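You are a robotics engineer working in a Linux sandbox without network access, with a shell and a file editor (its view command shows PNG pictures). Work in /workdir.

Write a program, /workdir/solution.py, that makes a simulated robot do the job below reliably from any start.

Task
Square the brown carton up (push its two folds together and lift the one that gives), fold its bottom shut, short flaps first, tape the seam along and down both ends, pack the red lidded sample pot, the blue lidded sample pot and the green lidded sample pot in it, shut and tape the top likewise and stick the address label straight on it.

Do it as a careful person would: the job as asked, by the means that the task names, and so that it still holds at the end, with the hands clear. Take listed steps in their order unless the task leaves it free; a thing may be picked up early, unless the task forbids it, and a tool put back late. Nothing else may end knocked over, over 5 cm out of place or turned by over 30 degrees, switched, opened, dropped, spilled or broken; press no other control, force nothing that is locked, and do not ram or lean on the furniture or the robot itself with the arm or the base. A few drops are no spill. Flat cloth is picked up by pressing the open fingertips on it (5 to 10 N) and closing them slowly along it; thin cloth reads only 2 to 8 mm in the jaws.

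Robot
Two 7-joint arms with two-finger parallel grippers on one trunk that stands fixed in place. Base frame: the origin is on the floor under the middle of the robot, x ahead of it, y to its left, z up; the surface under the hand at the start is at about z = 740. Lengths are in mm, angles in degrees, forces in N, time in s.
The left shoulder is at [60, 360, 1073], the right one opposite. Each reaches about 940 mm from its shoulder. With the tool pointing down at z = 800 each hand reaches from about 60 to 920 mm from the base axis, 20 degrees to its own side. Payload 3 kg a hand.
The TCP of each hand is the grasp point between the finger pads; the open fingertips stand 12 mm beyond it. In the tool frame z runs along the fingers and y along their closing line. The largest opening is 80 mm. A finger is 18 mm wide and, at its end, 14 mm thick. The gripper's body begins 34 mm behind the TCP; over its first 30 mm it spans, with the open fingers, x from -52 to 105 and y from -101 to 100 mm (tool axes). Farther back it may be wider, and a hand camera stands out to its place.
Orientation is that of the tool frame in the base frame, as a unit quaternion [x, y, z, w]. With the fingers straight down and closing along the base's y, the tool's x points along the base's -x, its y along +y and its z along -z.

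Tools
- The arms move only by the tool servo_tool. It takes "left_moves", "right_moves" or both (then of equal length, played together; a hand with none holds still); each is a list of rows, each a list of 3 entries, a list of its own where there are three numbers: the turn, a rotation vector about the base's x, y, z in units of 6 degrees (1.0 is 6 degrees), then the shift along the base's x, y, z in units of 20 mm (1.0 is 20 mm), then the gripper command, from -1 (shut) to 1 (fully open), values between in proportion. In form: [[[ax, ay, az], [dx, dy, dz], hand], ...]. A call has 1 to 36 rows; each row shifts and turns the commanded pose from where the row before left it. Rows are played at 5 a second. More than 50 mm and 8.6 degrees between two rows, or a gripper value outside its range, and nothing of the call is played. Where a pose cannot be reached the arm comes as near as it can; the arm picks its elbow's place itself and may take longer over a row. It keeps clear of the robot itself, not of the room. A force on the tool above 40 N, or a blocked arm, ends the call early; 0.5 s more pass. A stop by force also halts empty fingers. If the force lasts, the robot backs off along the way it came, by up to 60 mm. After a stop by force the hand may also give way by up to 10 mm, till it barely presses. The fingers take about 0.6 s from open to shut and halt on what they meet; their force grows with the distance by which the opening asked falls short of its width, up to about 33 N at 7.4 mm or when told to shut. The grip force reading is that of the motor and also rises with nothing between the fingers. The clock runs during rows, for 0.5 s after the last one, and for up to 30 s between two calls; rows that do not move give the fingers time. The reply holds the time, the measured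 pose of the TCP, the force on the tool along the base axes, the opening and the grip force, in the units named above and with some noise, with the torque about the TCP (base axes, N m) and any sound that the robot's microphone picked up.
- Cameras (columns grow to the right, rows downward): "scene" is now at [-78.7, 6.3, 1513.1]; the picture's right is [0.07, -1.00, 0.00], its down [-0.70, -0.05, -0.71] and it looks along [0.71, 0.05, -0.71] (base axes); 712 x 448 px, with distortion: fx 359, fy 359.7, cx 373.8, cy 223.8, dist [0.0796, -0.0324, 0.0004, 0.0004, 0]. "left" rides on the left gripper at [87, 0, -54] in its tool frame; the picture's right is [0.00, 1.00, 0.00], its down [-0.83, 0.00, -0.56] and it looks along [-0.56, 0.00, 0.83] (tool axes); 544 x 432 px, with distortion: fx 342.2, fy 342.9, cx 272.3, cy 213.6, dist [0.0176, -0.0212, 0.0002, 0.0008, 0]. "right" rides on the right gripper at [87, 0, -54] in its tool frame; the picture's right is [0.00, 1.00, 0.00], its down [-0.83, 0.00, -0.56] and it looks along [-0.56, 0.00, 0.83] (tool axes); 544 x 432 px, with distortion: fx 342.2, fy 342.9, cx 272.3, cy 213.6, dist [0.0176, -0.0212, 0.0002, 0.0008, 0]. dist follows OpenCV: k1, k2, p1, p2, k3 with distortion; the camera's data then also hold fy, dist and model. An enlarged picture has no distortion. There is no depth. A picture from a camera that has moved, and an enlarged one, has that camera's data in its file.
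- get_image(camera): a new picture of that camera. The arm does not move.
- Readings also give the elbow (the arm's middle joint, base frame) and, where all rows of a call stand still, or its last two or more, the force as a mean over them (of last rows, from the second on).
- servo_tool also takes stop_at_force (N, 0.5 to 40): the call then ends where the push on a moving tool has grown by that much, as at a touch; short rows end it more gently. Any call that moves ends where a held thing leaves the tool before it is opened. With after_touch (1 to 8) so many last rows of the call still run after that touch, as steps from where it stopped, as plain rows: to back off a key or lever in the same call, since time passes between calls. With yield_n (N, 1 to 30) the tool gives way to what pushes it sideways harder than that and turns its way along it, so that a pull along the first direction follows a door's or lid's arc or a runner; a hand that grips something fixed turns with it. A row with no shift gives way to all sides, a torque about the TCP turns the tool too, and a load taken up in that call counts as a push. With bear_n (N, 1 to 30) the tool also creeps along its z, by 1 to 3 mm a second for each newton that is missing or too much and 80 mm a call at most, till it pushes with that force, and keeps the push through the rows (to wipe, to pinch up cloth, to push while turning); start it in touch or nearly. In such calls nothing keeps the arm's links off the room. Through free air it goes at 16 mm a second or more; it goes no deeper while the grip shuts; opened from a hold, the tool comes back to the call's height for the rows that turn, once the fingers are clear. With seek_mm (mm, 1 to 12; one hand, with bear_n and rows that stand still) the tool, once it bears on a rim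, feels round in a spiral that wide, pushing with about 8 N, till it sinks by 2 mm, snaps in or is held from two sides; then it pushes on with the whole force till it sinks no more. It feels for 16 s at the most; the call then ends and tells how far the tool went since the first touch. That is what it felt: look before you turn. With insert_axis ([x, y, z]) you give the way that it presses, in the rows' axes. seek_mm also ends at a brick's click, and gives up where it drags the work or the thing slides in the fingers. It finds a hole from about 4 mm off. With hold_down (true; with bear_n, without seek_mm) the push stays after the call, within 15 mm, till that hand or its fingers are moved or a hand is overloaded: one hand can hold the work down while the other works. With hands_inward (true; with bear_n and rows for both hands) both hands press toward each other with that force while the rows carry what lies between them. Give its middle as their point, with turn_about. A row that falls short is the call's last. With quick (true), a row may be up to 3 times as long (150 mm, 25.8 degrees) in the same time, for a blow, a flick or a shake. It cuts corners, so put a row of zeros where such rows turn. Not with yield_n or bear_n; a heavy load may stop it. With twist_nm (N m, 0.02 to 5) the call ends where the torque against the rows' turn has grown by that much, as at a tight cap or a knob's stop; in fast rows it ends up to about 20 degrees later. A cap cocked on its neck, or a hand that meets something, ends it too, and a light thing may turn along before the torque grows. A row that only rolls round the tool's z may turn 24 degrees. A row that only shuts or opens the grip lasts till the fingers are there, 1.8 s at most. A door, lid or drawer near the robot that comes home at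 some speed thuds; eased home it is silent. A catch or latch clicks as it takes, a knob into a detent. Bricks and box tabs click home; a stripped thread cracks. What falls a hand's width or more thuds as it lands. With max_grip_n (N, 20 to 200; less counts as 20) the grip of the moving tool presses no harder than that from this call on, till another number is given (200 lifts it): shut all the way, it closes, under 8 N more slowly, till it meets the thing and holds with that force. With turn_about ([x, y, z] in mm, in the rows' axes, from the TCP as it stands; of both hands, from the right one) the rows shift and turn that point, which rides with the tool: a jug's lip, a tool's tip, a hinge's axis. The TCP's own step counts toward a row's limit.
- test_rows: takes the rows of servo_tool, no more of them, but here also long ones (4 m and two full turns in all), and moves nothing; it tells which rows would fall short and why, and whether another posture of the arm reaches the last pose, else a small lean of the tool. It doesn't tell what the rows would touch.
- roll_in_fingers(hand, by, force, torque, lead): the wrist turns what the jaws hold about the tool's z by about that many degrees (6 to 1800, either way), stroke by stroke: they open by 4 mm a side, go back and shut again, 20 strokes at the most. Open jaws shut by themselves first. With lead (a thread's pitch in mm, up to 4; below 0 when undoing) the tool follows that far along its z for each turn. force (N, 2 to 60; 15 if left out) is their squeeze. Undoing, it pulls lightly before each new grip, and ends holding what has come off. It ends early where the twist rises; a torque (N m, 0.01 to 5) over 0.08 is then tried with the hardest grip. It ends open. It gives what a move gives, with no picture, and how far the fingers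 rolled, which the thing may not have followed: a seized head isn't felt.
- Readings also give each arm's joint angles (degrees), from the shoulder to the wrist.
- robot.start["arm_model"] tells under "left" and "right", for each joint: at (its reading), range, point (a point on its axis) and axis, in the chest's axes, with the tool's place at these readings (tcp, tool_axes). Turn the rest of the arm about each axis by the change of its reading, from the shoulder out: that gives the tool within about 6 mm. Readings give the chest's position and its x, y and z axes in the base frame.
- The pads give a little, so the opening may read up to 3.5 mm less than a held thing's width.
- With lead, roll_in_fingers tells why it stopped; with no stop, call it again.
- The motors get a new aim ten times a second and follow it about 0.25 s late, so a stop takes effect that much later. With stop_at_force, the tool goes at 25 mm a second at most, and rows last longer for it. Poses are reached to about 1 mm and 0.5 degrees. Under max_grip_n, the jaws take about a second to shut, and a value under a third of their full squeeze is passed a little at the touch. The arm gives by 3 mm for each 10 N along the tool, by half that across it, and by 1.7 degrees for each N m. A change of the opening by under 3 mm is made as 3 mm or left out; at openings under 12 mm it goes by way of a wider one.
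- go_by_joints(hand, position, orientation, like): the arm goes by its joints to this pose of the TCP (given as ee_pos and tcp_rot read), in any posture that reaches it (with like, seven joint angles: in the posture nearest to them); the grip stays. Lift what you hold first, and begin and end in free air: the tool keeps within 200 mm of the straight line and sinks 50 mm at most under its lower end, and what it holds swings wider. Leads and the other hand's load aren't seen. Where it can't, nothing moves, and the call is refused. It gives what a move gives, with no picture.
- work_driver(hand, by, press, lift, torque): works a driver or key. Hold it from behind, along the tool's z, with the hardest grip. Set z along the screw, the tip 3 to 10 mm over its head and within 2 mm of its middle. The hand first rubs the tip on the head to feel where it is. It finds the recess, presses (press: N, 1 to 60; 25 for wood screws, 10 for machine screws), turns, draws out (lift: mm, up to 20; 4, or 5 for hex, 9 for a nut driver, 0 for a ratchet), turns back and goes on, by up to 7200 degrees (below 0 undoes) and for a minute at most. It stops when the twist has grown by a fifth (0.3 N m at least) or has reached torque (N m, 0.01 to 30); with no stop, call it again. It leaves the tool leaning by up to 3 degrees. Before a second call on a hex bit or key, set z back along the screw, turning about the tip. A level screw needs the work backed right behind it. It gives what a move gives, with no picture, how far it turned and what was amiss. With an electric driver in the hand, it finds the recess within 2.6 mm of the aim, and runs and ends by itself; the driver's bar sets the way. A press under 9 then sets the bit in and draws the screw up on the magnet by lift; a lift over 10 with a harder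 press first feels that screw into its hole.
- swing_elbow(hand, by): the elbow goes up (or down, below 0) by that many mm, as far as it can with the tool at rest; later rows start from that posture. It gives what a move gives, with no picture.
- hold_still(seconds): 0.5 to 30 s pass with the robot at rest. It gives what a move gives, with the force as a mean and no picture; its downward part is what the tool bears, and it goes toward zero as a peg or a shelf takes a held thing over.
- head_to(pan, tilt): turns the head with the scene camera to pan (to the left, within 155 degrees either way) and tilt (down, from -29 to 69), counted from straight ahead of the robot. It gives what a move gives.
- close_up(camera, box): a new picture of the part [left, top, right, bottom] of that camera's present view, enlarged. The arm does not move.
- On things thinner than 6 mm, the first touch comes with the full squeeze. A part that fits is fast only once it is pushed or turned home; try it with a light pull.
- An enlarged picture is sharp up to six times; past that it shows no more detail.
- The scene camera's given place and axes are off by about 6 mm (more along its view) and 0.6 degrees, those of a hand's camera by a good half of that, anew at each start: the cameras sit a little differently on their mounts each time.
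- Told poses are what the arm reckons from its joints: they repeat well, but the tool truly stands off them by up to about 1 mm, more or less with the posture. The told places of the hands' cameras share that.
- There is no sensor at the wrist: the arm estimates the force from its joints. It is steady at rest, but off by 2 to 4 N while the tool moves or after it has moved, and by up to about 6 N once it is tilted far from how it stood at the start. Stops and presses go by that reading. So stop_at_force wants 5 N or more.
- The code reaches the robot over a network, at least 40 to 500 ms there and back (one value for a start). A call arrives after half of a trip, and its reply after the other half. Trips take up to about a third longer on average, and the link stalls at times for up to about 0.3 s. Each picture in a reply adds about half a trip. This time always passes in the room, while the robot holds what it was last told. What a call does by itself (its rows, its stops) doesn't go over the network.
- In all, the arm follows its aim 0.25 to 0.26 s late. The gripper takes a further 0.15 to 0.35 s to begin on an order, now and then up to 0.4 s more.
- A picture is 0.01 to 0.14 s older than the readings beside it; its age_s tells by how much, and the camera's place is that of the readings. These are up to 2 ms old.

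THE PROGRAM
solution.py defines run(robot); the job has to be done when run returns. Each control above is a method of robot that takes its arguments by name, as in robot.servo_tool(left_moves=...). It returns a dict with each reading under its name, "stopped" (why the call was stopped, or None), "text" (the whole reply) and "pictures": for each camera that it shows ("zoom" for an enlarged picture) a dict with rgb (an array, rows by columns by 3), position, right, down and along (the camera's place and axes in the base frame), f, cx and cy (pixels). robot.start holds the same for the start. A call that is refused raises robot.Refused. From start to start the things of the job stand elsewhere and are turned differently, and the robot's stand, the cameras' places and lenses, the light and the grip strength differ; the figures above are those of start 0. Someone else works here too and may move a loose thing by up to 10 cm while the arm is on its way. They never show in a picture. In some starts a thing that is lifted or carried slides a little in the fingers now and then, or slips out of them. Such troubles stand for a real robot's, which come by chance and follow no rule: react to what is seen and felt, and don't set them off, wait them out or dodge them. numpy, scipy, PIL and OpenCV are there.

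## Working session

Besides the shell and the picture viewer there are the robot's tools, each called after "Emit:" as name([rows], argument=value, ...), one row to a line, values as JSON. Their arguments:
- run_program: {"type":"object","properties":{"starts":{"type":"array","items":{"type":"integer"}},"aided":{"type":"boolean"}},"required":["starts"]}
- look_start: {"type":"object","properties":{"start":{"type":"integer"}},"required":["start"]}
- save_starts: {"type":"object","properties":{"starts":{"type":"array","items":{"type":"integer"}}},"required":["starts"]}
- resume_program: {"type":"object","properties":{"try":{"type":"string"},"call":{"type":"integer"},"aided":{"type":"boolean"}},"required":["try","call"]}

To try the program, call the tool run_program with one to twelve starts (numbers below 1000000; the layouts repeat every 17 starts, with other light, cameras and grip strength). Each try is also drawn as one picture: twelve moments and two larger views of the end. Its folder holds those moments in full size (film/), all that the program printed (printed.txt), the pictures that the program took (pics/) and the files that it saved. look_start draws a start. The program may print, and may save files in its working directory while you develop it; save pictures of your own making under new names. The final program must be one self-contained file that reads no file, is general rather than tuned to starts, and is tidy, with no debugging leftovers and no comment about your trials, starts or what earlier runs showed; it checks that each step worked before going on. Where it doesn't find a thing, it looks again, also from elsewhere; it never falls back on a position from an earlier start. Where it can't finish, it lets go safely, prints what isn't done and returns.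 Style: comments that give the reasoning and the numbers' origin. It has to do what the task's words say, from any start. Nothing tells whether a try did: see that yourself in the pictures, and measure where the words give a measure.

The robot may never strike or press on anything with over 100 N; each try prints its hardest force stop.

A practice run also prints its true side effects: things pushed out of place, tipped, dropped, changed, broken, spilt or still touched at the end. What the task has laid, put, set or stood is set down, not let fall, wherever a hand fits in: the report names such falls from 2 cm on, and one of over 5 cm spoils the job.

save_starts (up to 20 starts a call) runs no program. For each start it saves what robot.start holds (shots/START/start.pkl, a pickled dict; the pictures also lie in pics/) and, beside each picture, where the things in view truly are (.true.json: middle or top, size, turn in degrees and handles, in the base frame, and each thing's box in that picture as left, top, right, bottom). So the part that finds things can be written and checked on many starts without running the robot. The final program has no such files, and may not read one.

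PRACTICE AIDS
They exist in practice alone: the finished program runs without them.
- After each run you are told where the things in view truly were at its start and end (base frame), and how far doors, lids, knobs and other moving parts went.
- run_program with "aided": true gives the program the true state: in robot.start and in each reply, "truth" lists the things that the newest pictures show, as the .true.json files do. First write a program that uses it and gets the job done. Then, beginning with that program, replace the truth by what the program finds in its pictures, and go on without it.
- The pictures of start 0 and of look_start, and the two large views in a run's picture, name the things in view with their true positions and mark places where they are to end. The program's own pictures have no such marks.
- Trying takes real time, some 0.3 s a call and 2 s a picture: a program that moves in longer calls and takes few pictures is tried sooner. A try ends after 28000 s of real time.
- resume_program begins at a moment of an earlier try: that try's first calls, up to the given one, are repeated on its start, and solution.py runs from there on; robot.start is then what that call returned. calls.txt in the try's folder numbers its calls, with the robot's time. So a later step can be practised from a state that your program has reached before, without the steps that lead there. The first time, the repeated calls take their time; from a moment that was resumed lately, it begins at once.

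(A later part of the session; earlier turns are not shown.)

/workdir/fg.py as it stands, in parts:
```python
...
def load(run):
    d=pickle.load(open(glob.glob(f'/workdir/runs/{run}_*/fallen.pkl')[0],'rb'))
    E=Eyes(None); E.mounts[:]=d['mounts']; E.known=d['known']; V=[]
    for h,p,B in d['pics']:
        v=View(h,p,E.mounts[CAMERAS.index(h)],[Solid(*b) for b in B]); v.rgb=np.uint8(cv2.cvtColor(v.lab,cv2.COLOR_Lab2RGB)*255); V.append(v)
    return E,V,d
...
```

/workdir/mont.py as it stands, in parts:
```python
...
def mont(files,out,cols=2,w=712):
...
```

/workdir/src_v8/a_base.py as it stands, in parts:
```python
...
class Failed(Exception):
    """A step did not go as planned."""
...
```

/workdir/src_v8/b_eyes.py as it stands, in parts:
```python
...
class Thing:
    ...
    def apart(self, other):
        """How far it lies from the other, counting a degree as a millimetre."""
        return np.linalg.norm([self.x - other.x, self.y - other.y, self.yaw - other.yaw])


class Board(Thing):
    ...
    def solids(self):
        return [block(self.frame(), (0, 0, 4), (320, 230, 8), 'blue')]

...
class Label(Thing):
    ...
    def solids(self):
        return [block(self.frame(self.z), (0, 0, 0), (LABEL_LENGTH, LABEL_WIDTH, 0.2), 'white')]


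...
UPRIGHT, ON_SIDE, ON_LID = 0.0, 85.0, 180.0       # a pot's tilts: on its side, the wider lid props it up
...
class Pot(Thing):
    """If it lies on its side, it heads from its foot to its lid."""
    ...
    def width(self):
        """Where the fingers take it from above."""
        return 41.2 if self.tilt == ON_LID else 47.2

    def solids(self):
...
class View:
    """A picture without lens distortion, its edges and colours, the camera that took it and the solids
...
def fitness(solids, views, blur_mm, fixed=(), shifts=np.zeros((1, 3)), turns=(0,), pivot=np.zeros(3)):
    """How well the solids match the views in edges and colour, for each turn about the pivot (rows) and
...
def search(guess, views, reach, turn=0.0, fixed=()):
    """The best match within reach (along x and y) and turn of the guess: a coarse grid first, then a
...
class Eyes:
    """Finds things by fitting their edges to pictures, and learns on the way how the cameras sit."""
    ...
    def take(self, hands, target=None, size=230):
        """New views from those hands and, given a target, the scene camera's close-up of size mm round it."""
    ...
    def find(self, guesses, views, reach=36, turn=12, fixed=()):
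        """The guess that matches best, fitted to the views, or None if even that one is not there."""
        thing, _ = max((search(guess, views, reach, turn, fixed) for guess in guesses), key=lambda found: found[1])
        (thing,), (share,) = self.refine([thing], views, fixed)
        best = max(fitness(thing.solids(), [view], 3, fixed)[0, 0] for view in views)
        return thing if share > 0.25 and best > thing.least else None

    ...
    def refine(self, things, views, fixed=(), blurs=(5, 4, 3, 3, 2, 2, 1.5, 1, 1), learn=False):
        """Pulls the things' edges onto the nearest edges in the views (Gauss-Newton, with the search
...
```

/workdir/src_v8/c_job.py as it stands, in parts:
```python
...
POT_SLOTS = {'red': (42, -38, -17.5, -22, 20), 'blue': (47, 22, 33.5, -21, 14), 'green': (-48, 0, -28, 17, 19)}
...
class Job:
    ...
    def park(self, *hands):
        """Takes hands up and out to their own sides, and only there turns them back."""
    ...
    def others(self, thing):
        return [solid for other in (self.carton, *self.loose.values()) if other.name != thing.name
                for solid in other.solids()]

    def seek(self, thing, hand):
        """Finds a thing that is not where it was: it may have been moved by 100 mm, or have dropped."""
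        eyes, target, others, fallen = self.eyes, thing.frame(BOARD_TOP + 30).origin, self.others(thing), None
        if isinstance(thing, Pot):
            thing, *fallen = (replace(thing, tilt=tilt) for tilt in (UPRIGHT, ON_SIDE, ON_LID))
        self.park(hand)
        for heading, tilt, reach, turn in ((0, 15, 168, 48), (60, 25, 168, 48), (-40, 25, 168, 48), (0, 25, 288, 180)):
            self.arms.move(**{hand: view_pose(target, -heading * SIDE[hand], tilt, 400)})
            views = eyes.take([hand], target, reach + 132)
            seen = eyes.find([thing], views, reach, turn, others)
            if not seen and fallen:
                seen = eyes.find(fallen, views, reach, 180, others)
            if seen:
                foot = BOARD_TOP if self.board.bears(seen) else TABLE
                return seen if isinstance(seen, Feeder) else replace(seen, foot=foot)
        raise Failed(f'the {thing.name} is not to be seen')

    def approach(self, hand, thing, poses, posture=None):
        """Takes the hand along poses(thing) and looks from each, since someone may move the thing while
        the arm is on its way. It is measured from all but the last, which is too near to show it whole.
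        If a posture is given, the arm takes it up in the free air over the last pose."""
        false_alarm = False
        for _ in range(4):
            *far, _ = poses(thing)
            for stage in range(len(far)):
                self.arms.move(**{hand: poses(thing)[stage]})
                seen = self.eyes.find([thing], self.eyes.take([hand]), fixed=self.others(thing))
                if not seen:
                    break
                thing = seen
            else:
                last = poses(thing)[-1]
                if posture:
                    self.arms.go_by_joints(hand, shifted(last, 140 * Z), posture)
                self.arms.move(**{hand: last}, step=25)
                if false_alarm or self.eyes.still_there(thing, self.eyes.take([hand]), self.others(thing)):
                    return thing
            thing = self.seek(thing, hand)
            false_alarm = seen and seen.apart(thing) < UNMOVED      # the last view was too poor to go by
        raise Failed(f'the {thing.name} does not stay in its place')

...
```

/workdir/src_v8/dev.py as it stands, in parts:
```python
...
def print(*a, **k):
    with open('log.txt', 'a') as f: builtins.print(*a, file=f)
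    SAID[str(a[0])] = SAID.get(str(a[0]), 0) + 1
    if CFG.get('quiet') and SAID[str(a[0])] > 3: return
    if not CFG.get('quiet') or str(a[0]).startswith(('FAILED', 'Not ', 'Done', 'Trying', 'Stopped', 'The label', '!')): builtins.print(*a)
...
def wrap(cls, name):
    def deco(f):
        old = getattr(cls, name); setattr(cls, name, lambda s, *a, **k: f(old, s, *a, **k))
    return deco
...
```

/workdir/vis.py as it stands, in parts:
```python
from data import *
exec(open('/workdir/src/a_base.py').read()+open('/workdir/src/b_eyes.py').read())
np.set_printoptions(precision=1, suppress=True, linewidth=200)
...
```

```bash
cd /workdir && python3 - <<'E'
p='src/b_eyes.py'; s=open(p).read()
a='''        return np.linalg.norm([self.x - other.x, self.y - other.y, self.yaw - other.yaw])
'''
assert s.count(a)==1
s=s.replace(a,a+'''
    def lookalikes(self):
        """What a poor view may have taken for it."""
        return []
''')
a='''        return 41.2 if self.tilt == ON_LID else 47.2
'''
assert s.count(a)==1
s=s.replace(a,a+'''
    def lookalikes(self):
        """Glare on the lid of a pot that stands can pass for the white foot of a fallen one."""
        return [] if self.tilt == UPRIGHT else [replace(self, tilt=UPRIGHT)]
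''')
open(p,'w').write(s)
p='src/c_job.py'; s=open(p).read()
def rep(a,b):
    global s
    assert s.count(a)==1,a; s=s.replace(a,b)
rep('''    def seek(self, thing, hand):
        """Finds a thing that is not where it was: it may have been moved by 100 mm, or have dropped."""
''','''    def seek(self, thing, hand, again):
        """Finds a thing that is not where it was: it may have been moved by 100 mm, or have dropped. Each
        time it is sought again, the search begins from another side, so that one poor view cannot mislead twice."""
''')
rep('''        for heading, tilt, reach, turn in ((0, 15, 168, 48), (60, 25, 168, 48), (-40, 25, 168, 48), (0, 25, 288, 180)):
''','''        near_by = [(0, 15, 168, 48), (60, 25, 168, 48), (-40, 25, 168, 48)]
        for heading, tilt, reach, turn in near_by[again:] + near_by[:again] + [(0, 25, 288, 180)]:
''')
rep('''        false_alarm = False
        for _ in range(4):
''','''        false_alarm = False
        for again in range(4):
''')
rep("seen = self.eyes.find([thing], self.eyes.take([hand]), fixed=self.others(thing))","seen = self.eyes.find([thing, *thing.lookalikes()], self.eyes.take([hand]), fixed=self.others(thing))")
rep("thing = self.seek(thing, hand)","thing = self.seek(thing, hand, again)")
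open(p,'w').write(s)
E
grep -n "seek(" src/*.py; awk 'length>120' src/a_base.py src/b_eyes.py src/c_job.py
ls runs/158_start157/pics/*.png | xargs -n1 basename | awk -F_ '$1>=186' | tr '\n' ' '; echo;  ls runs/158_start155/pics/*.png | xargs -n1 basename | awk -F_ '$1>=186' | tr '\n' ' '; cat runs/158_start157/printed.txt
```

```text
src/c_job.py:135:    def seek(self, thing, hand, again):
src/c_job.py:174:            thing = self.seek(thing, hand, again)
186_right.png 187_zoom.png 190_left.png 191_right.png 192_zoom.png 201_left.png 202_right.png 203_zoom.png 212_left.png 213_right.png 214_zoom.png 228_left.png 229_right.png 231_zoom.png 235_right.png 237_right.png 242_zoom.png 250_right.png 252_right.png 256_zoom.png 265_right.png 267_right.png 271_zoom.png 280_left.png 281_right.png 282_zoom.png 283_left.png 284_right.png 285_zoom.png 293_left.png 294_right.png 295_zoom.png 307_left.png 308_right.png 309_zoom.png 317_right.png 318_zoom.png 320_right.png 327_left.png 328_zoom.png 330_left.png 337_right.png 338_zoom.png 340_right.png 345_right.png 347_right.png 353_zoom.png 371_zoom.png 382_left.png 383_right.png 384_zoom.png 385_left.png 386_right.png 387_zoom.png 390_left.png 392_left.png 395_left.png 404_right.png 419_left.png 420_right.png 421_zoom.png 422_left.png 423_right.png 429_left.png 430_right.png 431_zoom.png 
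186_right.png 187_zoom.png 188_left.png 189_right.png 190_zoom.png 199_left.png 200_right.png 201_zoom.png 210_left.png 211_right.png 212_zoom.png 226_left.png 227_right.png 228_zoom.png 233_right.png 235_right.png 240_zoom.png 248_right.png 250_right.png 255_zoom.png 263_right.png 265_right.png 269_zoom.png 278_left.png 279_right.png 280_zoom.png 282_left.png 283_right.png 284_zoom.png 296_left.png 297_right.png 298_zoom.png 306_right.png 307_zoom.png 309_right.png 316_left.png 317_zoom.png 319_left.png 326_right.png 327_zoom.png 329_right.png 334_right.png 336_right.png 342_zoom.png 361_zoom.png 371_left.png 372_right.png 373_zoom.png 374_left.png 375_right.png 376_zoom.png 379_left.png 382_left.png 385_left.png 393_right.png 408_left.png 409_right.png 410_zoom.png 412_left.png 413_right.png 421_left.png 422_right.png 423_zoom.png The tape lies within 0 mm of the seam.
Trying again: stopped in row 5 (left hand): the arm was blocked (arm near the other arm); the commanded pose is now the measured one.
The tape lies within 0 mm of the seam.
The label lies 0 degrees off the line of the carton.
Done.
```

```bash
cd /workdir && sed -n '/def fold_top_ends/,/def shut_together/p' src/c_job.py; python3 - <<'E'
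from mont import mont
a='runs/158_start157/pics/'
mont([a+'285_zoom.png',a+'293_left.png',a+'294_right.png',a+'295_zoom.png',a+'307_left.png',a+'309_zoom.png'],'v/m.png',3,440)
E
grep -n -i "servo\|joints\|image\|close" runs/158_start157/calls.txt | sed -n '244,262p'
```

```text
    def fold_top_ends(self):
        """Brings the short flaps up by their rims and folds them in, as deep as the pots allow."""
        arms, frame = self.arms, self.top_frame()
        crease, start = SHORT_CREASE - LONG_CREASE, min(self.carton.far, self.carton.near, 0)

        def pose(side, length, z, lean=12):
            # The jaws open as the flap folds, which keeps the two grippers' bodies apart.
            gap = np.clip(2 * (102 - length), 0, 80)
            return self.end_pose(frame, side, length + THICK, z + FINGER * sind(lean), gap, lean)

        def rim(side, angle, off=0.0, up=0.0):
            return pose(side, HALF_L - FLAP * sind(angle) + 3 + off, crease + FLAP * cosd(angle) - 15 + up,
                        np.interp(angle, [-50, 0], [28, 15]))

        self.expected = replace(self.carton, far=69.0, near=69.0)
        arms.move(**{hand: shifted(rim(side, start, -20, 130), side * 130 * Y) for hand, side in SIDE.items()})
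        arms.both(rim, [(start, -10, 90), (start, 8, 35)])
        arms.both(rim, [(start, 8)], step=15)
        arms.both(rim, steps(start, 0, 5))
        arms.both(pose, [(HALF_L - 40 * sind(a), crease + np.interp(a, [0, 45], [54, 40]) * cosd(a) + 1)
                         for a in steps(0, 88, 6)])
        arms.both(pose, [(62, crease - 27)], step=5)
        arms.both(pose, [(62, 10), (62, 110)], step=12)
        self.park()
        carton = self.look(self.expected, flaps=('far', 'near'))
        require(min(carton.far, carton.near) > 50, 'a short flap stayed up')

    def long_flap(self, side, angle, along, off=0.0, up=0.0):
        """The pose that holds a long flap at an angle. A flap that leans out is pushed by its rim. From
        upright on, the fingertips roll on one spot of its face, since sliding would drag the carton."""
        lean = np.interp(angle, [-25, 20, 70], [0, 40, 50])
        on_rim = np.interp(angle, [-20, 0], [1, 0])
        corner = np.interp(angle + lean, [85, 95], [-FINGER, FINGER])
        reach = np.interp(angle, [-20, 0, 20], [FLAP, 56, 51 - corner])
        y = HALF_W - reach * sind(angle) + CARD / 2 * cosd(angle)
        z = reach * cosd(angle) + CARD / 2 * sind(angle) - 15 * on_rim
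        return self.top_frame().tips((along, side * (y + off), z + up), leaning(side, lean, side * Y), 36, x=corner)

    def shut_together(self):
245:245 656.3 s servo_tool
246:246 658.9 s servo_tool
247:247 664.7 s servo_tool
248:248 666.8 s go_by_joints
249:249 671.9 s go_by_joints
250:250 674.6 s servo_tool
251:251 675.0 s get_image
252:252 675.6 s get_image
253:253 676.2 s close_up
254:254 698.8 s servo_tool
255:255 701.9 s servo_tool
256:256 703.4 s servo_tool
257:257 707.7 s servo_tool
258:258 712.5 s servo_tool
259:259 714.6 s servo_tool
260:260 718.1 s servo_tool
261:261 723.4 s servo_tool
262:262 728.4 s go_by_joints
263:263 731.1 s servo_tool
```

View /workdir/v/m.png

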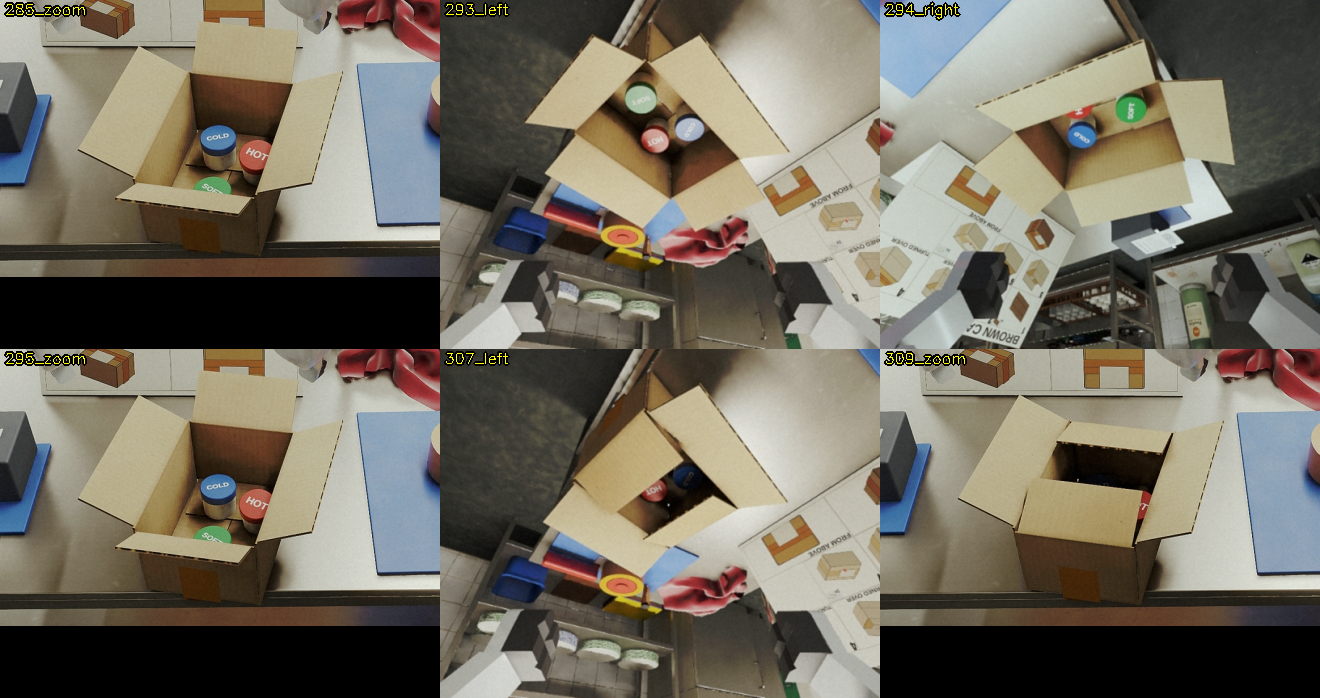

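```bash
cd /workdir && cp exp.py exp_slide.py && cat > exp.py <<'E'
# Exercises the searches that begin from the other sides.
def probe(s, things):
    for t, hand in things:
        out = []
        for again in (1, 2):
            n = len(LOOKS)
            try:
                u = s.seek(replace(t, x=t.x + 40, y=t.y - 60), hand, again); out.append('%d views d%.1f t%s' % (len(LOOKS) - n, u.apart(t), getattr(u, 'tilt', '')))
            except Exception as e: out.append(repr(e))
        s.park(hand); print('! ' + t.name, out)
@wrap(Job, 'square')
def _(old, s):
    probe(s, [(t, 'right') for t in s.loose.values()] + [(s.feeder, 'left')]); raise KeyboardInterrupt if False else Failed('end')
E
./mk quiet exp=1 tries=1
```

```text
(no output)
```

Emit:
run_program(starts=[159,157,150])

```text
start 159: the program ran to its end; ended at 112 s after 64 calls; force stops 0; side effects: none; picture: runs/159_start159/film.png
truly, at the start (base frame, mm): brown carton middle [690.0, 52.0, 742.0], turned -93.0 degrees; red lidded sample pot middle [574.0, -245.0, 770.0], turned -87.0 degrees; brown carton inside top [641.0, 54.0, 813.0], turned -93.0 degrees; blue lidded sample pot middle [654.0, -240.0, 770.0], turned -87.0 degrees; green lidded sample pot middle [734.0, -236.0, 770.0], turned -87.0 degrees; address label middle [723.0, 316.0, 823.0], turned -128.0 degrees; brown carton left bottom flap middle [605.0, 86.0, 748.0], turned to 0.0 degrees (shut 90.0, open 0.0); label feeder middle [749.0, 296.0, 785.0], turned -128.0 degrees; brown carton front bottom flap middle [599.0, 56.0, 742.0], turned to 0.0 degrees (shut 90.0, open 0.0); brown carton left wall middle [692.0, 82.0, 748.0], turned to 2.0 degrees (shut 90.0, open 0.0); label board middle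 [737.0, 306.0, 744.0], turned -128.0 degrees; brown carton left top flap middle [779.0, 78.0, 748.0], turned to 0.0 degrees (shut 90.0, open 0.0); brown carton front top flap middle [782.0, 48.0, 742.0], turned to 0.0 degrees (shut 90.0, open 0.0); brown carton back bottom flap middle [593.0, -83.0, 751.0], turned to 0.0 degrees (shut 90.0, open 0.0); brown carton back wall middle [684.0, -88.0, 751.0], turned to 178.0 degrees (shut 90.0, open 0.0); brown carton right bottom flap middle [595.0, -114.0, 744.0], turned to -0.0 degrees (shut 90.0, open 0.0)
truly, at the end (base frame, mm): brown carton middle [690.0, 52.0, 742.0], turned -93.0 degrees; red lidded sample pot middle [575.0, -245.0, 770.0], turned -87.0 degrees; brown carton inside top [641.0, 54.0, 813.0], turned -93.0 degrees; blue lidded sample pot middle [654.0, -240.0, 770.0], turned -87.0 degrees; green lidded sample pot middle [734.0, -235.0, 770.0], turned -87.0 degrees; address label middle [723.0, 316.0, 823.0], turned -128.0 degrees; red tape gun middle [700.0, -362.0, 777.0], turned 3.0 degrees; label feeder middle [749.0, 296.0, 785.0], turned -128.0 degrees; sample board middle [704.0, -322.0, 744.0], turned -87.0 degrees; label board middle [737.0, 306.0, 744.0], turned -128.0 degrees; brown carton right bottom flap middle [595.0, -114.0, 744.0], turned to -0.0 degrees (shut 90.0, open 0.0); brown carton back bottom flap middle [593.0, -83.0, 751.0], turned to 0.0 degrees (shut 90.0, open 0.0); brown carton right wall middle [682.0, -118.0, 744.0], turned to 2.0 degrees (shut 90.0, open 0.0); brown carton back wall middle [684.0, -88.0, 751.0], turned to 178.0 degrees (shut 90.0, open 0.0); brown carton left bottom flap middle [605.0, 86.0, 748.0], turned to 0.0 degrees (shut 90.0, open 0.0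); brown carton right top flap middle [770.0, -122.0, 744.0], turned to -0.0 degrees (shut 90.0, open 0.0)
truly, parts that move: brown carton left bottom flap turns from 90 (shut) to 0 (open) degrees: 0 at the start, 0 to 0 on the way, 0 at the end; brown carton front bottom flap turns from 90 (shut) to 0 (open) degrees: 0 at the start, 0 to 0 on the way, 0 at the end; brown carton left wall turns from 90 (shut) to 0 (open) degrees: 2 at the start, 2 to 2 on the way, 2 at the end; brown carton left top flap turns from 90 (shut) to 0 (open) degrees: 0 at the start, 0 to 0 on the way, 0 at the end; brown carton front top flap turns from 90 (shut) to 0 (open) degrees: 0 at the start, 0 to 0 on the way, 0 at the end; brown carton back bottom flap turns from 90 (shut) to 0 (open) degrees: 0 at the start, 0 to 0 on the way, 0 at the end; brown carton back wall turns from 90 (shut) to 0 (open) degrees: 178 at the start, 178 to 178 on the way, 178 at the end; brown carton right bottom flap turns from 90 (shut) to 0 (open) degrees: -0 at the start, -0 to -0 on the way, -0 at the end
! tape gun ['1 views d0.8 t', '1 views d1.0 t']
! red pot ['1 views d0.6 t0.0', '1 views d0.5 t0.0']
! not found seek blue pot [ 574.8 -242.4 0. ] q 0.86 best 0.75
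! blue pot ['1 views d0.8 t0.0', '1 views d3.5 t180.0']
! green pot ['1 views d0.8 t0.0', '1 views d1.3 t0.0']
! label feeder ['1 views d0.8 t', '1 views d1.4 t']
FAILED 1 (Failed(Failed('end')), [909, 50])

start 157: the program ran to its end; ended at 140 s after 64 calls; force stops 0; side effects: none; picture: runs/159_start157/film.png
truly, at the start (base frame, mm): brown carton middle [710.0, 177.0, 742.0], turned -90.0 degrees; red lidded sample pot middle [577.0, -132.0, 770.0], turned -89.0 degrees; brown carton inside top [660.0, 176.0, 813.0], turned -90.0 degrees; blue lidded sample pot middle [657.0, -130.0, 770.0], turned -89.0 degrees; green lidded sample pot middle [737.0, -129.0, 770.0], turned -89.0 degrees; address label middle [690.0, 437.0, 823.0], turned -89.0 degrees; brown carton left bottom flap middle [622.0, 206.0, 748.0], turned to 0.0 degrees (shut 90.0, open 0.0); brown carton right bottom flap middle [623.0, 6.0, 744.0], turned to -0.0 degrees (shut 90.0, open 0.0); red tape gun middle [698.0, -254.0, 777.0], turned 1.0 degrees; brown carton back bottom flap middle [619.0, 36.0, 751.0], turned to 0.0 degrees (shut 90.0, open 0.0); sample board middle [704.0, -214.0, 744.0], turned -89.0 degrees; brown carton front bottom flap middle [619.0, 176.0, 742.0], turned to 0.0 degrees (shut 90.0, open 0.0); brown carton right wall middle [711.0, 6.0, 744.0], turned to 2.0 degrees (shut 90.0, open 0.0); label feeder middle [723.0, 438.0, 785.0], turned -89.0 degrees; brown carton left wall middle [710.0, 207.0, 748.0], turned to 2.0 degrees (shut 90.0, open 0.0); brown carton back wall middle [711.0, 37.0, 751.0], turned to 178.0 degrees (shut 90.0, open 0.0)
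truly, at the end (base frame, mm): brown carton middle [710.0, 177.0, 742.0], turned -90.0 degrees; red lidded sample pot middle [577.0, -132.0, 770.0], turned -89.0 degrees; brown carton inside top [660.0, 176.0, 813.0], turned -90.0 degrees; blue lidded sample pot middle [657.0, -130.0, 770.0], turned -89.0 degrees; green lidded sample pot middle [737.0, -128.0, 770.0], turned -89.0 degrees; address label middle [690.0, 437.0, 823.0], turned -89.0 degrees; label feeder middle [723.0, 438.0, 785.0], turned -89.0 degrees; red tape gun middle [698.0, -254.0, 777.0], turned 1.0 degrees; label board middle [707.0, 437.0, 744.0], turned -89.0 degrees; brown carton left bottom flap middle [622.0, 206.0, 748.0], turned to 0.0 degrees (shut 90.0, open 0.0); sample board middle [704.0, -214.0, 745.0], turned -89.0 degrees; brown carton front bottom flap middle [619.0, 176.0, 742.0], turned to 0.0 degrees (shut 90.0, open 0.0); brown carton left wall middle [710.0, 207.0, 748.0], turned to 2.0 degrees (shut 90.0, open 0.0); brown carton left top flap middle [797.0, 207.0, 748.0], turned to 0.0 degrees (shut 90.0, open 0.0)
truly, parts that move: brown carton left bottom flap turns from 90 (shut) to 0 (open) degrees: 0 at the start, 0 to 0 on the way, 0 at the end; brown carton right bottom flap turns from 90 (shut) to 0 (open) degrees: -0 at the start, -0 to -0 on the way, -0 at the end; brown carton back bottom flap turns from 90 (shut) to 0 (open) degrees: 0 at the start, 0 to 0 on the way, 0 at the end; brown carton front bottom flap turns from 90 (shut) to 0 (open) degrees: 0 at the start, 0 to 0 on the way, 0 at the end; brown carton right wall turns from 90 (shut) to 0 (open) degrees: 2 at the start, 2 to 2 on the way, 2 at the end; brown carton left wall turns from 90 (shut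) to 0 (open) degrees: 2 at the start, 2 to 2 on the way, 2 at the end; brown carton back wall turns from 90 (shut) to 0 (open) degrees: 178 at the start, 178 to 178 on the way, 178 at the end; brown carton left top flap turns from 90 (shut) to 0 (open) degrees: 0 at the start, 0 to 0 on the way, 0 at the end
! tape gun ['1 views d1.0 t', '1 views d1.5 t']
! red pot ['1 views d0.3 t0.0', '1 views d0.9 t0.0']
! blue pot ['1 views d0.6 t0.0', '1 views d0.4 t0.0']
! green pot ['1 views d0.8 t0.0', '1 views d1.2 t0.0']
! label feeder ['1 views d0.5 t', '1 views d1.0 t']
FAILED 1 (Failed(Failed('end')), [909, 50])

start 150: the program ran to its end; ended at 103 s after 64 calls; force stops 0; side effects: none; picture: runs/159_start150/film.png
truly, at the start (base frame, mm): brown carton middle [697.0, 70.0, 742.0], turned -97.0 degrees; red lidded sample pot middle [572.0, -253.0, 769.0], turned -90.0 degrees; brown carton inside top [648.0, 76.0, 813.0], turned -97.0 degrees; blue lidded sample pot middle [652.0, -253.0, 769.0], turned -90.0 degrees; green lidded sample pot middle [732.0, -254.0, 769.0], turned -90.0 degrees; address label middle [706.0, 328.0, 823.0], turned -80.0 degrees; red tape gun middle [690.0, -378.0, 777.0], turned 0.0 degrees; sample board middle [697.0, -339.0, 744.0], turned -90.0 degrees; label feeder middle [738.0, 334.0, 785.0], turned -80.0 degrees; brown carton right bottom flap middle [589.0, -88.0, 744.0], turned to -0.0 degrees (shut 90.0, open 0.0); brown carton right wall middle [676.0, -99.0, 744.0], turned to 2.0 degrees (shut 90.0, open 0.0); brown carton left bottom flap middle [615.0, 111.0, 748.0], turned to 0.0 degrees (shut 90.0, open 0.0); brown carton back bottom flap middle [589.0, -58.0, 751.0], turned to 0.0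 degrees (shut 90.0, open 0.0); brown carton back wall middle [680.0, -69.0, 751.0], turned to 178.0 degrees (shut 90.0, open 0.0); brown carton front bottom flap middle [607.0, 81.0, 742.0], turned to 0.0 degrees (shut 90.0, open 0.0); label board middle [723.0, 331.0, 744.0], turned -80.0 degrees
truly, at the end (base frame, mm): brown carton middle [697.0, 70.0, 742.0], turned -97.0 degrees; red lidded sample pot middle [572.0, -253.0, 769.0], turned -90.0 degrees; brown carton inside top [648.0, 76.0, 813.0], turned -97.0 degrees; blue lidded sample pot middle [652.0, -253.0, 769.0], turned -90.0 degrees; green lidded sample pot middle [732.0, -254.0, 769.0], turned -90.0 degrees; address label middle [706.0, 328.0, 823.0], turned -80.0 degrees; red tape gun middle [690.0, -378.0, 777.0], turned 0.0 degrees; label feeder middle [738.0, 334.0, 785.0], turned -80.0 degrees; sample board middle [697.0, -339.0, 744.0], turned -90.0 degrees; label board middle [723.0, 331.0, 744.0], turned -80.0 degrees; brown carton right bottom flap middle [589.0, -88.0, 744.0], turned to -0.0 degrees (shut 90.0, open 0.0); brown carton right wall middle [676.0, -99.0, 744.0], turned to 2.0 degrees (shut 90.0, open 0.0); brown carton back bottom flap middle [589.0, -58.0, 751.0], turned to 0.0 degrees (shut 90.0, open 0.0); brown carton left bottom flap middle [615.0, 111.0, 748.0], turned to 0.0 degrees (shut 90.0, open 0.0); brown carton back wall middle [680.0, -69.0, 751.0], turned to 178.0 degrees (shut 90.0, open 0.0)
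truly, parts that move: brown carton right bottom flap turns from 90 (shut) to 0 (open) degrees: -0 at the start, -0 to -0 on the way, -0 at the end; brown carton right wall turns from 90 (shut) to 0 (open) degrees: 2 at the start, 2 to 2 on the way, 2 at the end; brown carton left bottom flap turns from 90 (shut) to 0 (open) degrees: 0 at the start, 0 to 0 on the way, 0 at the end; brown carton back bottom flap turns from 90 (shut) to 0 (open) degrees: 0 at the start, 0 to 0 on the way, 0 at the end; brown carton back wall turns from 90 (shut) to 0 (open) degrees: 178 at the start, 178 to 178 on the way, 178 at the end; brown carton front bottom flap turns from 90 (shut) to 0 (open) degrees: 0 at the start, 0 to 0 on the way, 0 at the end; brown carton right top flap turns from 90 (shut) to 0 (open) degrees: -0 at the start, -0 to -0 on the way, -0 at the end; brown carton left wall turns from 90 (shut) to 0 (open) degrees: 2 at the start, 2 to 2 on the way, 2 at the end
! tape gun ['1 views d1.3 t', '1 views d0.3 t']
! red pot ['1 views d0.8 t0.0', '1 views d1.0 t0.0']
! blue pot ['1 views d1.2 t0.0', '1 views d0.3 t0.0']
! green pot ['1 views d1.3 t0.0', '1 views d1.1 t0.0']
! label feeder ['1 views d0.1 t', '1 views d0.9 t']
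FAILED 1 (Failed(Failed('end')), [909, 50])
```

```bash
cd /workdir && cp solution_v8.py solution.py && cat > t159d.py <<'E'
import pickle,glob,sys,json,os
exec(''.join(open('/workdir/src/'+f).read() for f in ('a_base.py','b_eyes.py','c_job.py')))
from multiprocessing import Pool
class A: pass
def one(run):
    out=[]
    for j in sorted(glob.glob(run+'/pics/*_right.json')):
        d=json.load(open(j))
        if 'position' not in d: continue
        p=d['position']
        if not(990<p[2]<1012 and d['right'][0]<-0.98 and p[1]<-150): continue
        d['rgb']=cv2.imread(j[:-5]+'.png')[...,::-1]; e=Eyes(A()); v=View('right',d,e.mounts[1],[]); r=[]
        for c in POT_SLOTS:
            t,s=search(Pot(p[0],p[1]+62,colour=c),[v],18); (t,),(sh,)=e.refine([t],[v])
            r.append((round(float(fitness(t.solids(),[v],3)[0,0]),2),round(float(sh),2),c))
        out.append((*max(r),j[5:]))
    return out
runs=[r for r in sorted(glob.glob('runs/*_start*')) if int(r[5:8])>=118]
with Pool(8) as p: R=sum(p.map(one,runs),[])
R.sort(); print(len(runs),len(R)); [print(r) for r in R[:32]]
print(np.percentile([r[0] for r in R if r[1]>.5],[1,5,25,50]))
E
time python3 t159d.py
```

```text
174 502
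(0.46, 0.05, 'blue', '146_start10/pics/411_right.json')
(0.46, 0.05, 'blue', '146_start14/pics/417_right.json')
(0.47, 0.05, 'blue', '146_start16/pics/460_right.json')
(0.47, 0.06, 'blue', '146_start14/pics/354_right.json')
(0.48, 0.06, 'blue', '146_start10/pics/349_right.json')
(0.48, 0.07, 'blue', '158_start159/pics/290_right.json')
(0.48, 0.1, 'blue', '122_start67/pics/231_right.json')
(0.48, 0.1, 'blue', '137_start98/pics/234_right.json')
(0.49, 0.06, 'blue', '146_start8/pics/325_right.json')
(0.49, 0.06, 'blue', '151_start136/pics/266_right.json')
(0.49, 0.07, 'blue', '145_start6/pics/127_right.json')
(0.49, 0.07, 'blue', '158_start159/pics/331_right.json')
(0.49, 0.09, 'blue', '144_start7/pics/058_right.json')
(0.49, 0.11, 'blue', '134_start84/pics/233_right.json')
(0.5, 0.06, 'blue', '146_start8/pics/357_right.json')
(0.51, 0.07, 'blue', '130_start36/pics/334_right.json')
(0.51, 0.07, 'blue', '142_start115/pics/235_right.json')
(0.51, 0.09, 'blue', '129_start36/pics/282_right.json')
(0.51, 0.09, 'blue', '145_start6/pics/057_right.json')
(0.51, 0.1, 'blue', '118_start18/pics/229_right.json')
(0.51, 0.1, 'blue', '125_start79/pics/261_right.json')
(0.51, 0.1, 'blue', '129_start36/pics/252_right.json')
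(0.51, 0.1, 'blue', '129_start36/pics/312_right.json')
(0.51, 0.1, 'blue', '129_start36/pics/342_right.json')
(0.51, 0.1, 'blue', '134_start85/pics/231_right.json')
(0.51, 0.1, 'blue', '144_start9/pics/071_right.json')
(0.52, 0.05, 'blue', '146_start14/pics/282_right.json')
(0.52, 0.07, 'blue', '144_start5/pics/056_right.json')
(0.52, 0.08, 'blue', '144_start4/pics/071_right.json')
(0.52, 0.11, 'blue', '122_start60/pics/236_right.json')
(0.53, 0.06, 'blue', '130_start36/pics/304_right.json')
(0.54, 0.12, 'blue', '146_start8/pics/266_right.json')
[0.98 1.01 1.05 1.08]
real	1m41.250s
user	3m16.694s
sys	0m1.307s
```

```bash
cd /workdir && ./mk final && awk 'length>120' solution.py | wc -l && diff solution_v8.py solution.py; cp solution.py solution_v9.py; rm -rf src_v9; cp -r src src_v9
```

```text
0
273a274,277
>     def lookalikes(self):
>         """What a poor view may have taken for it."""
>         return []
> 
369a374,377
>     def lookalikes(self):
>         """Glare on the lid of a pot that stands can pass for the white foot of a fallen one."""
>         return [] if self.tilt == UPRIGHT else [replace(self, tilt=UPRIGHT)]
> 
960,961c968,970
<     def seek(self, thing, hand):
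<         """Finds a thing that is not where it was: it may have been moved by 100 mm, or have dropped."""
---
>     def seek(self, thing, hand, again):
>         """Finds a thing that is not where it was: it may have been moved by 100 mm, or have dropped. Each
>         time it is sought again, the search begins from another side, so that one poor view cannot mislead twice."""
966c975,976
<         for heading, tilt, reach, turn in ((0, 15, 168, 48), (60, 25, 168, 48), (-40, 25, 168, 48), (0, 25, 288, 180)):
---
>         near_by = [(0, 15, 168, 48), (60, 25, 168, 48), (-40, 25, 168, 48)]
>         for heading, tilt, reach, turn in near_by[again:] + near_by[:again] + [(0, 25, 288, 180)]:
982c992
<         for _ in range(4):
---
>         for again in range(4):
986c996
<                 seen = self.eyes.find([thing], self.eyes.take([hand]), fixed=self.others(thing))
---
>                 seen = self.eyes.find([thing, *thing.lookalikes()], self.eyes.take([hand]), fixed=self.others(thing))
997c1007
<             thing = self.seek(thing, hand)
---
>             thing = self.seek(thing, hand, again)
```

Emit:
run_program(starts=[159,162,163,164,165,166,167,168,169,170,171])

```text
start 159: the program ran to its end; ended at 863 s after 372 calls; force stops 0; side effects: none; picture: runs/160_start159/film.png
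truly, at the start (base frame, mm): brown carton middle [690.0, 52.0, 742.0], turned -93.0 degrees; red lidded sample pot middle [574.0, -245.0, 770.0], turned -87.0 degrees; brown carton inside top [641.0, 54.0, 813.0], turned -93.0 degrees; blue lidded sample pot middle [654.0, -240.0, 770.0], turned -87.0 degrees; green lidded sample pot middle [734.0, -236.0, 770.0], turned -87.0 degrees; address label middle [723.0, 316.0, 823.0], turned -128.0 degrees; brown carton left bottom flap middle [605.0, 86.0, 748.0], turned to 0.0 degrees (shut 90.0, open 0.0); label feeder middle [749.0, 296.0, 785.0], turned -128.0 degrees; brown carton front bottom flap middle [599.0, 56.0, 742.0], turned to 0.0 degrees (shut 90.0, open 0.0); brown carton left wall middle [692.0, 82.0, 748.0], turned to 2.0 degrees (shut 90.0, open 0.0); label board middle [737.0, 306.0, 744.0], turned -128.0 degrees; brown carton left top flap middle [779.0, 78.0, 748.0], turned to 0.0 degrees (shut 90.0, open 0.0); brown carton front top flap middle [782.0, 48.0, 742.0], turned to 0.0 degrees (shut 90.0, open 0.0); brown carton back bottom flap middle [593.0, -83.0, 751.0], turned to 0.0 degrees (shut 90.0, open 0.0); brown carton back wall middle [684.0, -88.0, 751.0], turned to 178.0 degrees (shut 90.0, open 0.0); brown carton right bottom flap middle [595.0, -114.0, 744.0], turned to -0.0 degrees (shut 90.0, open 0.0)
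truly, at the end (base frame, mm): brown carton middle [661.0, -94.0, 797.0], turned 179.0 degrees; address label middle [659.0, 9.0, 855.0], turned -92.0 degrees; red tape gun middle [688.0, -367.0, 777.0], turned 3.0 degrees; label feeder middle [750.0, 295.0, 785.0], turned -128.0 degrees; sample board middle [705.0, -323.0, 744.0], turned -87.0 degrees; brown carton front top flap middle [662.0, -58.0, 853.0], turned to 90.2 degrees (shut 90.0, open 0.0); label board middle [738.0, 305.0, 744.0], turned -128.0 degrees; brown carton right top flap middle [593.0, -19.0, 849.0], turned to 89.9 degrees (shut 90.0, open 0.0); brown carton left top flap middle [725.0, -25.0, 849.0], turned to 89.9 degrees (shut 90.0, open 0.0); brown carton right wall middle [557.0, -20.0, 797.0], turned to 87.2 degrees (shut 90.0, open 0.0); brown carton back top flap middle [657.0, 14.0, 853.0], turned to 90.2 degrees (shut 90.0, open 0.0); brown carton back wall middle [657.0, 50.0, 797.0], turned to 92.8 degrees (shut 90.0, open 0.0)
truly, parts that move: brown carton left bottom flap turns from 90 (shut) to 0 (open) degrees: 0 at the start, 0 to 172 on the way, 89.7 at the end; brown carton front bottom flap turns from 90 (shut) to 0 (open) degrees: 0 at the start, 0 to 90.4 on the way, 90 at the end; brown carton left wall turns from 90 (shut) to 0 (open) degrees: 2 at the start, 2 to 135 on the way, 87.2 at the end; brown carton left top flap turns from 90 (shut) to 0 (open) degrees: 0 at the start, -108.5 to 137.6 on the way, 89.9 at the end; brown carton front top flap turns from 90 (shut) to 0 (open) degrees: 0 at the start, -123.7 to 90.3 on the way, 90.2 at the end; brown carton back bottom flap turns from 90 (shut) to 0 (open) degrees: 0 at the start, 0 to 90.4 on the way,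 90 at the end; brown carton back wall turns from 90 (shut) to 0 (open) degrees: 178 at the start, 45 to 178 on the way, 92.8 at the end; brown carton right bottom flap turns from 90 (shut) to 0 (open) degrees: -0 at the start, -0 to 172 on the way, 89.7 at the end
The tape lies within 0 mm of the seam.
The tape lies within 1 mm of the seam.
The label lies 0 degrees off the line of the carton.
Done.

start 162: the program ran to its end; ended at 870 s after 373 calls; force stops 0; side effects: none; picture: runs/160_start162/film.png
truly, at the start (base frame, mm): brown carton middle [698.0, 63.0, 742.0], turned -86.0 degrees; red lidded sample pot middle [574.0, -222.0, 770.0], turned -86.0 degrees; brown carton inside top [648.0, 60.0, 813.0], turned -86.0 degrees; blue lidded sample pot middle [653.0, -217.0, 770.0], turned -86.0 degrees; green lidded sample pot middle [733.0, -212.0, 770.0], turned -86.0 degrees; address label middle [684.0, 302.0, 823.0], turned -88.0 degrees; label feeder middle [717.0, 303.0, 785.0], turned -88.0 degrees; label board middle [701.0, 303.0, 744.0], turned -88.0 degrees; brown carton left bottom flap middle [608.0, 88.0, 748.0], turned to 0.0 degrees (shut 90.0, open 0.0); brown carton right bottom flap middle [621.0, -112.0, 744.0], turned to -0.0 degrees (shut 90.0, open 0.0); brown carton back bottom flap middle [615.0, -82.0, 751.0], turned to 0.0 degrees (shut 90.0, open 0.0); brown carton left wall middle [696.0, 93.0, 748.0], turned to 2.0 degrees (shut 90.0, open 0.0); brown carton front bottom flap middle [606.0, 58.0, 742.0], turned to 0.0 degrees (shut 90.0, open 0.0); brown carton left top flap middle [783.0, 99.0, 748.0], turned to 0.0 degrees (shut 90.0, open 0.0); sample board middle [704.0, -299.0, 744.0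], turned -86.0 degrees; red tape gun middle [700.0, -339.0, 777.0], turned 4.0 degrees
truly, at the end (base frame, mm): brown carton middle [658.0, -75.0, 797.0], turned 177.0 degrees; address label middle [657.0, 27.0, 855.0], turned -94.0 degrees; red tape gun middle [692.0, -338.0, 777.0], turned 3.0 degrees; label feeder middle [717.0, 303.0, 785.0], turned -88.0 degrees; sample board middle [705.0, -300.0, 745.0], turned -86.0 degrees; label board middle [701.0, 303.0, 744.0], turned -88.0 degrees; brown carton front top flap middle [660.0, -40.0, 853.0], turned to 90.2 degrees (shut 90.0, open 0.0); brown carton right top flap middle [593.0, 2.0, 849.0], turned to 89.9 degrees (shut 90.0, open 0.0); brown carton back top flap middle [658.0, 33.0, 853.0], turned to 90.2 degrees (shut 90.0, open 0.0); brown carton left top flap middle [725.0, -9.0, 849.0], turned to 89.9 degrees (shut 90.0, open 0.0); brown carton back wall middle [660.0, 68.0, 797.0], turned to 92.8 degrees (shut 90.0, open 0.0); brown carton right wall middle [557.0, 2.0, 797.0], turned to 87.2 degrees (shut 90.0, open 0.0)
truly, parts that move: brown carton left bottom flap turns from 90 (shut) to 0 (open) degrees: 0 at the start, 0 to 172 on the way, 89.7 at the end; brown carton right bottom flap turns from 90 (shut) to 0 (open) degrees: -0 at the start, -0 to 172 on the way, 89.7 at the end; brown carton back bottom flap turns from 90 (shut) to 0 (open) degrees: 0 at the start, 0 to 90.4 on the way, 90 at the end; brown carton left wall turns from 90 (shut) to 0 (open) degrees: 2 at the start, 2 to 135 on the way, 87.2 at the end; brown carton front bottom flap turns from 90 (shut) to 0 (open) degrees: 0 at the start, -0.3 to 90.4 on the way, 90 at the end; brown carton left top flap turns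 from 90 (shut) to 0 (open) degrees: 0 at the start, -106.6 to 137.4 on the way, 89.9 at the end; brown carton back wall turns from 90 (shut) to 0 (open) degrees: 178 at the start, 45 to 178 on the way, 92.8 at the end; brown carton right wall turns from 90 (shut) to 0 (open) degrees: 2 at the start, 2 to 135 on the way, 87.2 at the end
The tape lies within 1 mm of the seam.
The tape lies within 1 mm of the seam.
The label lies 1 degrees off the line of the carton.
Done.

start 163: the program ran to its end; ended at 1005 s after 374 calls; force stops 0; side effects: none; picture: runs/160_start163/film.png
truly, at the start (base frame, mm): brown carton middle [675.0, 57.0, 742.0], turned -92.0 degrees; red lidded sample pot middle [587.0, -212.0, 770.0], turned -92.0 degrees; brown carton inside top [626.0, 59.0, 813.0], turned -92.0 degrees; blue lidded sample pot middle [667.0, -215.0, 770.0], turned -92.0 degrees; green lidded sample pot middle [746.0, -218.0, 770.0], turned -92.0 degrees; address label middle [757.0, 294.0, 823.0], turned -97.0 degrees; label feeder middle [790.0, 290.0, 785.0], turned -97.0 degrees; brown carton right bottom flap middle [583.0, -110.0, 744.0], turned to -0.0 degrees (shut 90.0, open 0.0); brown carton back bottom flap middle [580.0, -80.0, 751.0], turned to 0.0 degrees (shut 90.0, open 0.0); red tape gun middle [700.0, -341.0, 777.0], turned -2.0 degrees; label board middle [774.0, 292.0, 744.0], turned -97.0 degrees; brown carton left bottom flap middle [589.0, 90.0, 748.0], turned to 0.0 degrees (shut 90.0, open 0.0); sample board middle [708.0, -302.0, 744.0], turned -92.0 degrees; brown carton left wall middle [676.0, 87.0, 748.0], turned to 2.0 degrees (shut 90.0, open 0.0); brown carton right wall middle [671.0, -113.0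, 744.0], turned to 2.0 degrees (shut 90.0, open 0.0); brown carton front bottom flap middle [584.0, 60.0, 742.0], turned to 0.0 degrees (shut 90.0, open 0.0)
truly, at the end (base frame, mm): brown carton middle [657.0, -61.0, 797.0], turned 175.0 degrees; address label middle [660.0, 41.0, 855.0], turned -95.0 degrees; red tape gun middle [693.0, -342.0, 777.0], turned -3.0 degrees; sample board middle [707.0, -303.0, 744.0], turned -93.0 degrees; label feeder middle [790.0, 289.0, 785.0], turned -97.0 degrees; brown carton front top flap middle [660.0, -25.0, 853.0], turned to 90.2 degrees (shut 90.0, open 0.0); label board middle [774.0, 292.0, 744.0], turned -97.0 degrees; brown carton back top flap middle [659.0, 47.0, 853.0], turned to 90.2 degrees (shut 90.0, open 0.0); brown carton right top flap middle [594.0, 18.0, 849.0], turned to 89.9 degrees (shut 90.0, open 0.0); brown carton back wall middle [662.0, 83.0, 797.0], turned to 92.8 degrees (shut 90.0, open 0.0); brown carton left top flap middle [725.0, 4.0, 849.0], turned to 89.9 degrees (shut 90.0, open 0.0); brown carton right wall middle [558.0, 19.0, 797.0], turned to 87.2 degrees (shut 90.0, open 0.0)
truly, parts that move: brown carton right bottom flap turns from 90 (shut) to 0 (open) degrees: -0 at the start, -0 to 172 on the way, 89.7 at the end; brown carton back bottom flap turns from 90 (shut) to 0 (open) degrees: 0 at the start, 0 to 90.4 on the way, 90 at the end; brown carton left bottom flap turns from 90 (shut) to 0 (open) degrees: 0 at the start, 0 to 172 on the way, 89.7 at the end; brown carton left wall turns from 90 (shut) to 0 (open) degrees: 2 at the start, 2 to 135 on the way, 87.2 at the end; brown carton right wall turns from 90 (shut) to 0 (open) degrees: 2 at the start, 2 to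 135 on the way, 87.2 at the end; brown carton front bottom flap turns from 90 (shut) to 0 (open) degrees: 0 at the start, -0.3 to 90.4 on the way, 90 at the end; brown carton back wall turns from 90 (shut) to 0 (open) degrees: 178 at the start, 45 to 178 on the way, 92.8 at the end; brown carton right top flap turns from 90 (shut) to 0 (open) degrees: -0 at the start, -109 to 137.2 on the way, 89.9 at the end
The tape lies within 1 mm of the seam.
The tape lies within 0 mm of the seam.
The label lies 0 degrees off the line of the carton.
Done.

start 164: the program ran to its end; ended at 883 s after 375 calls; force stops 0; side effects: none; picture: runs/160_start164/film.png
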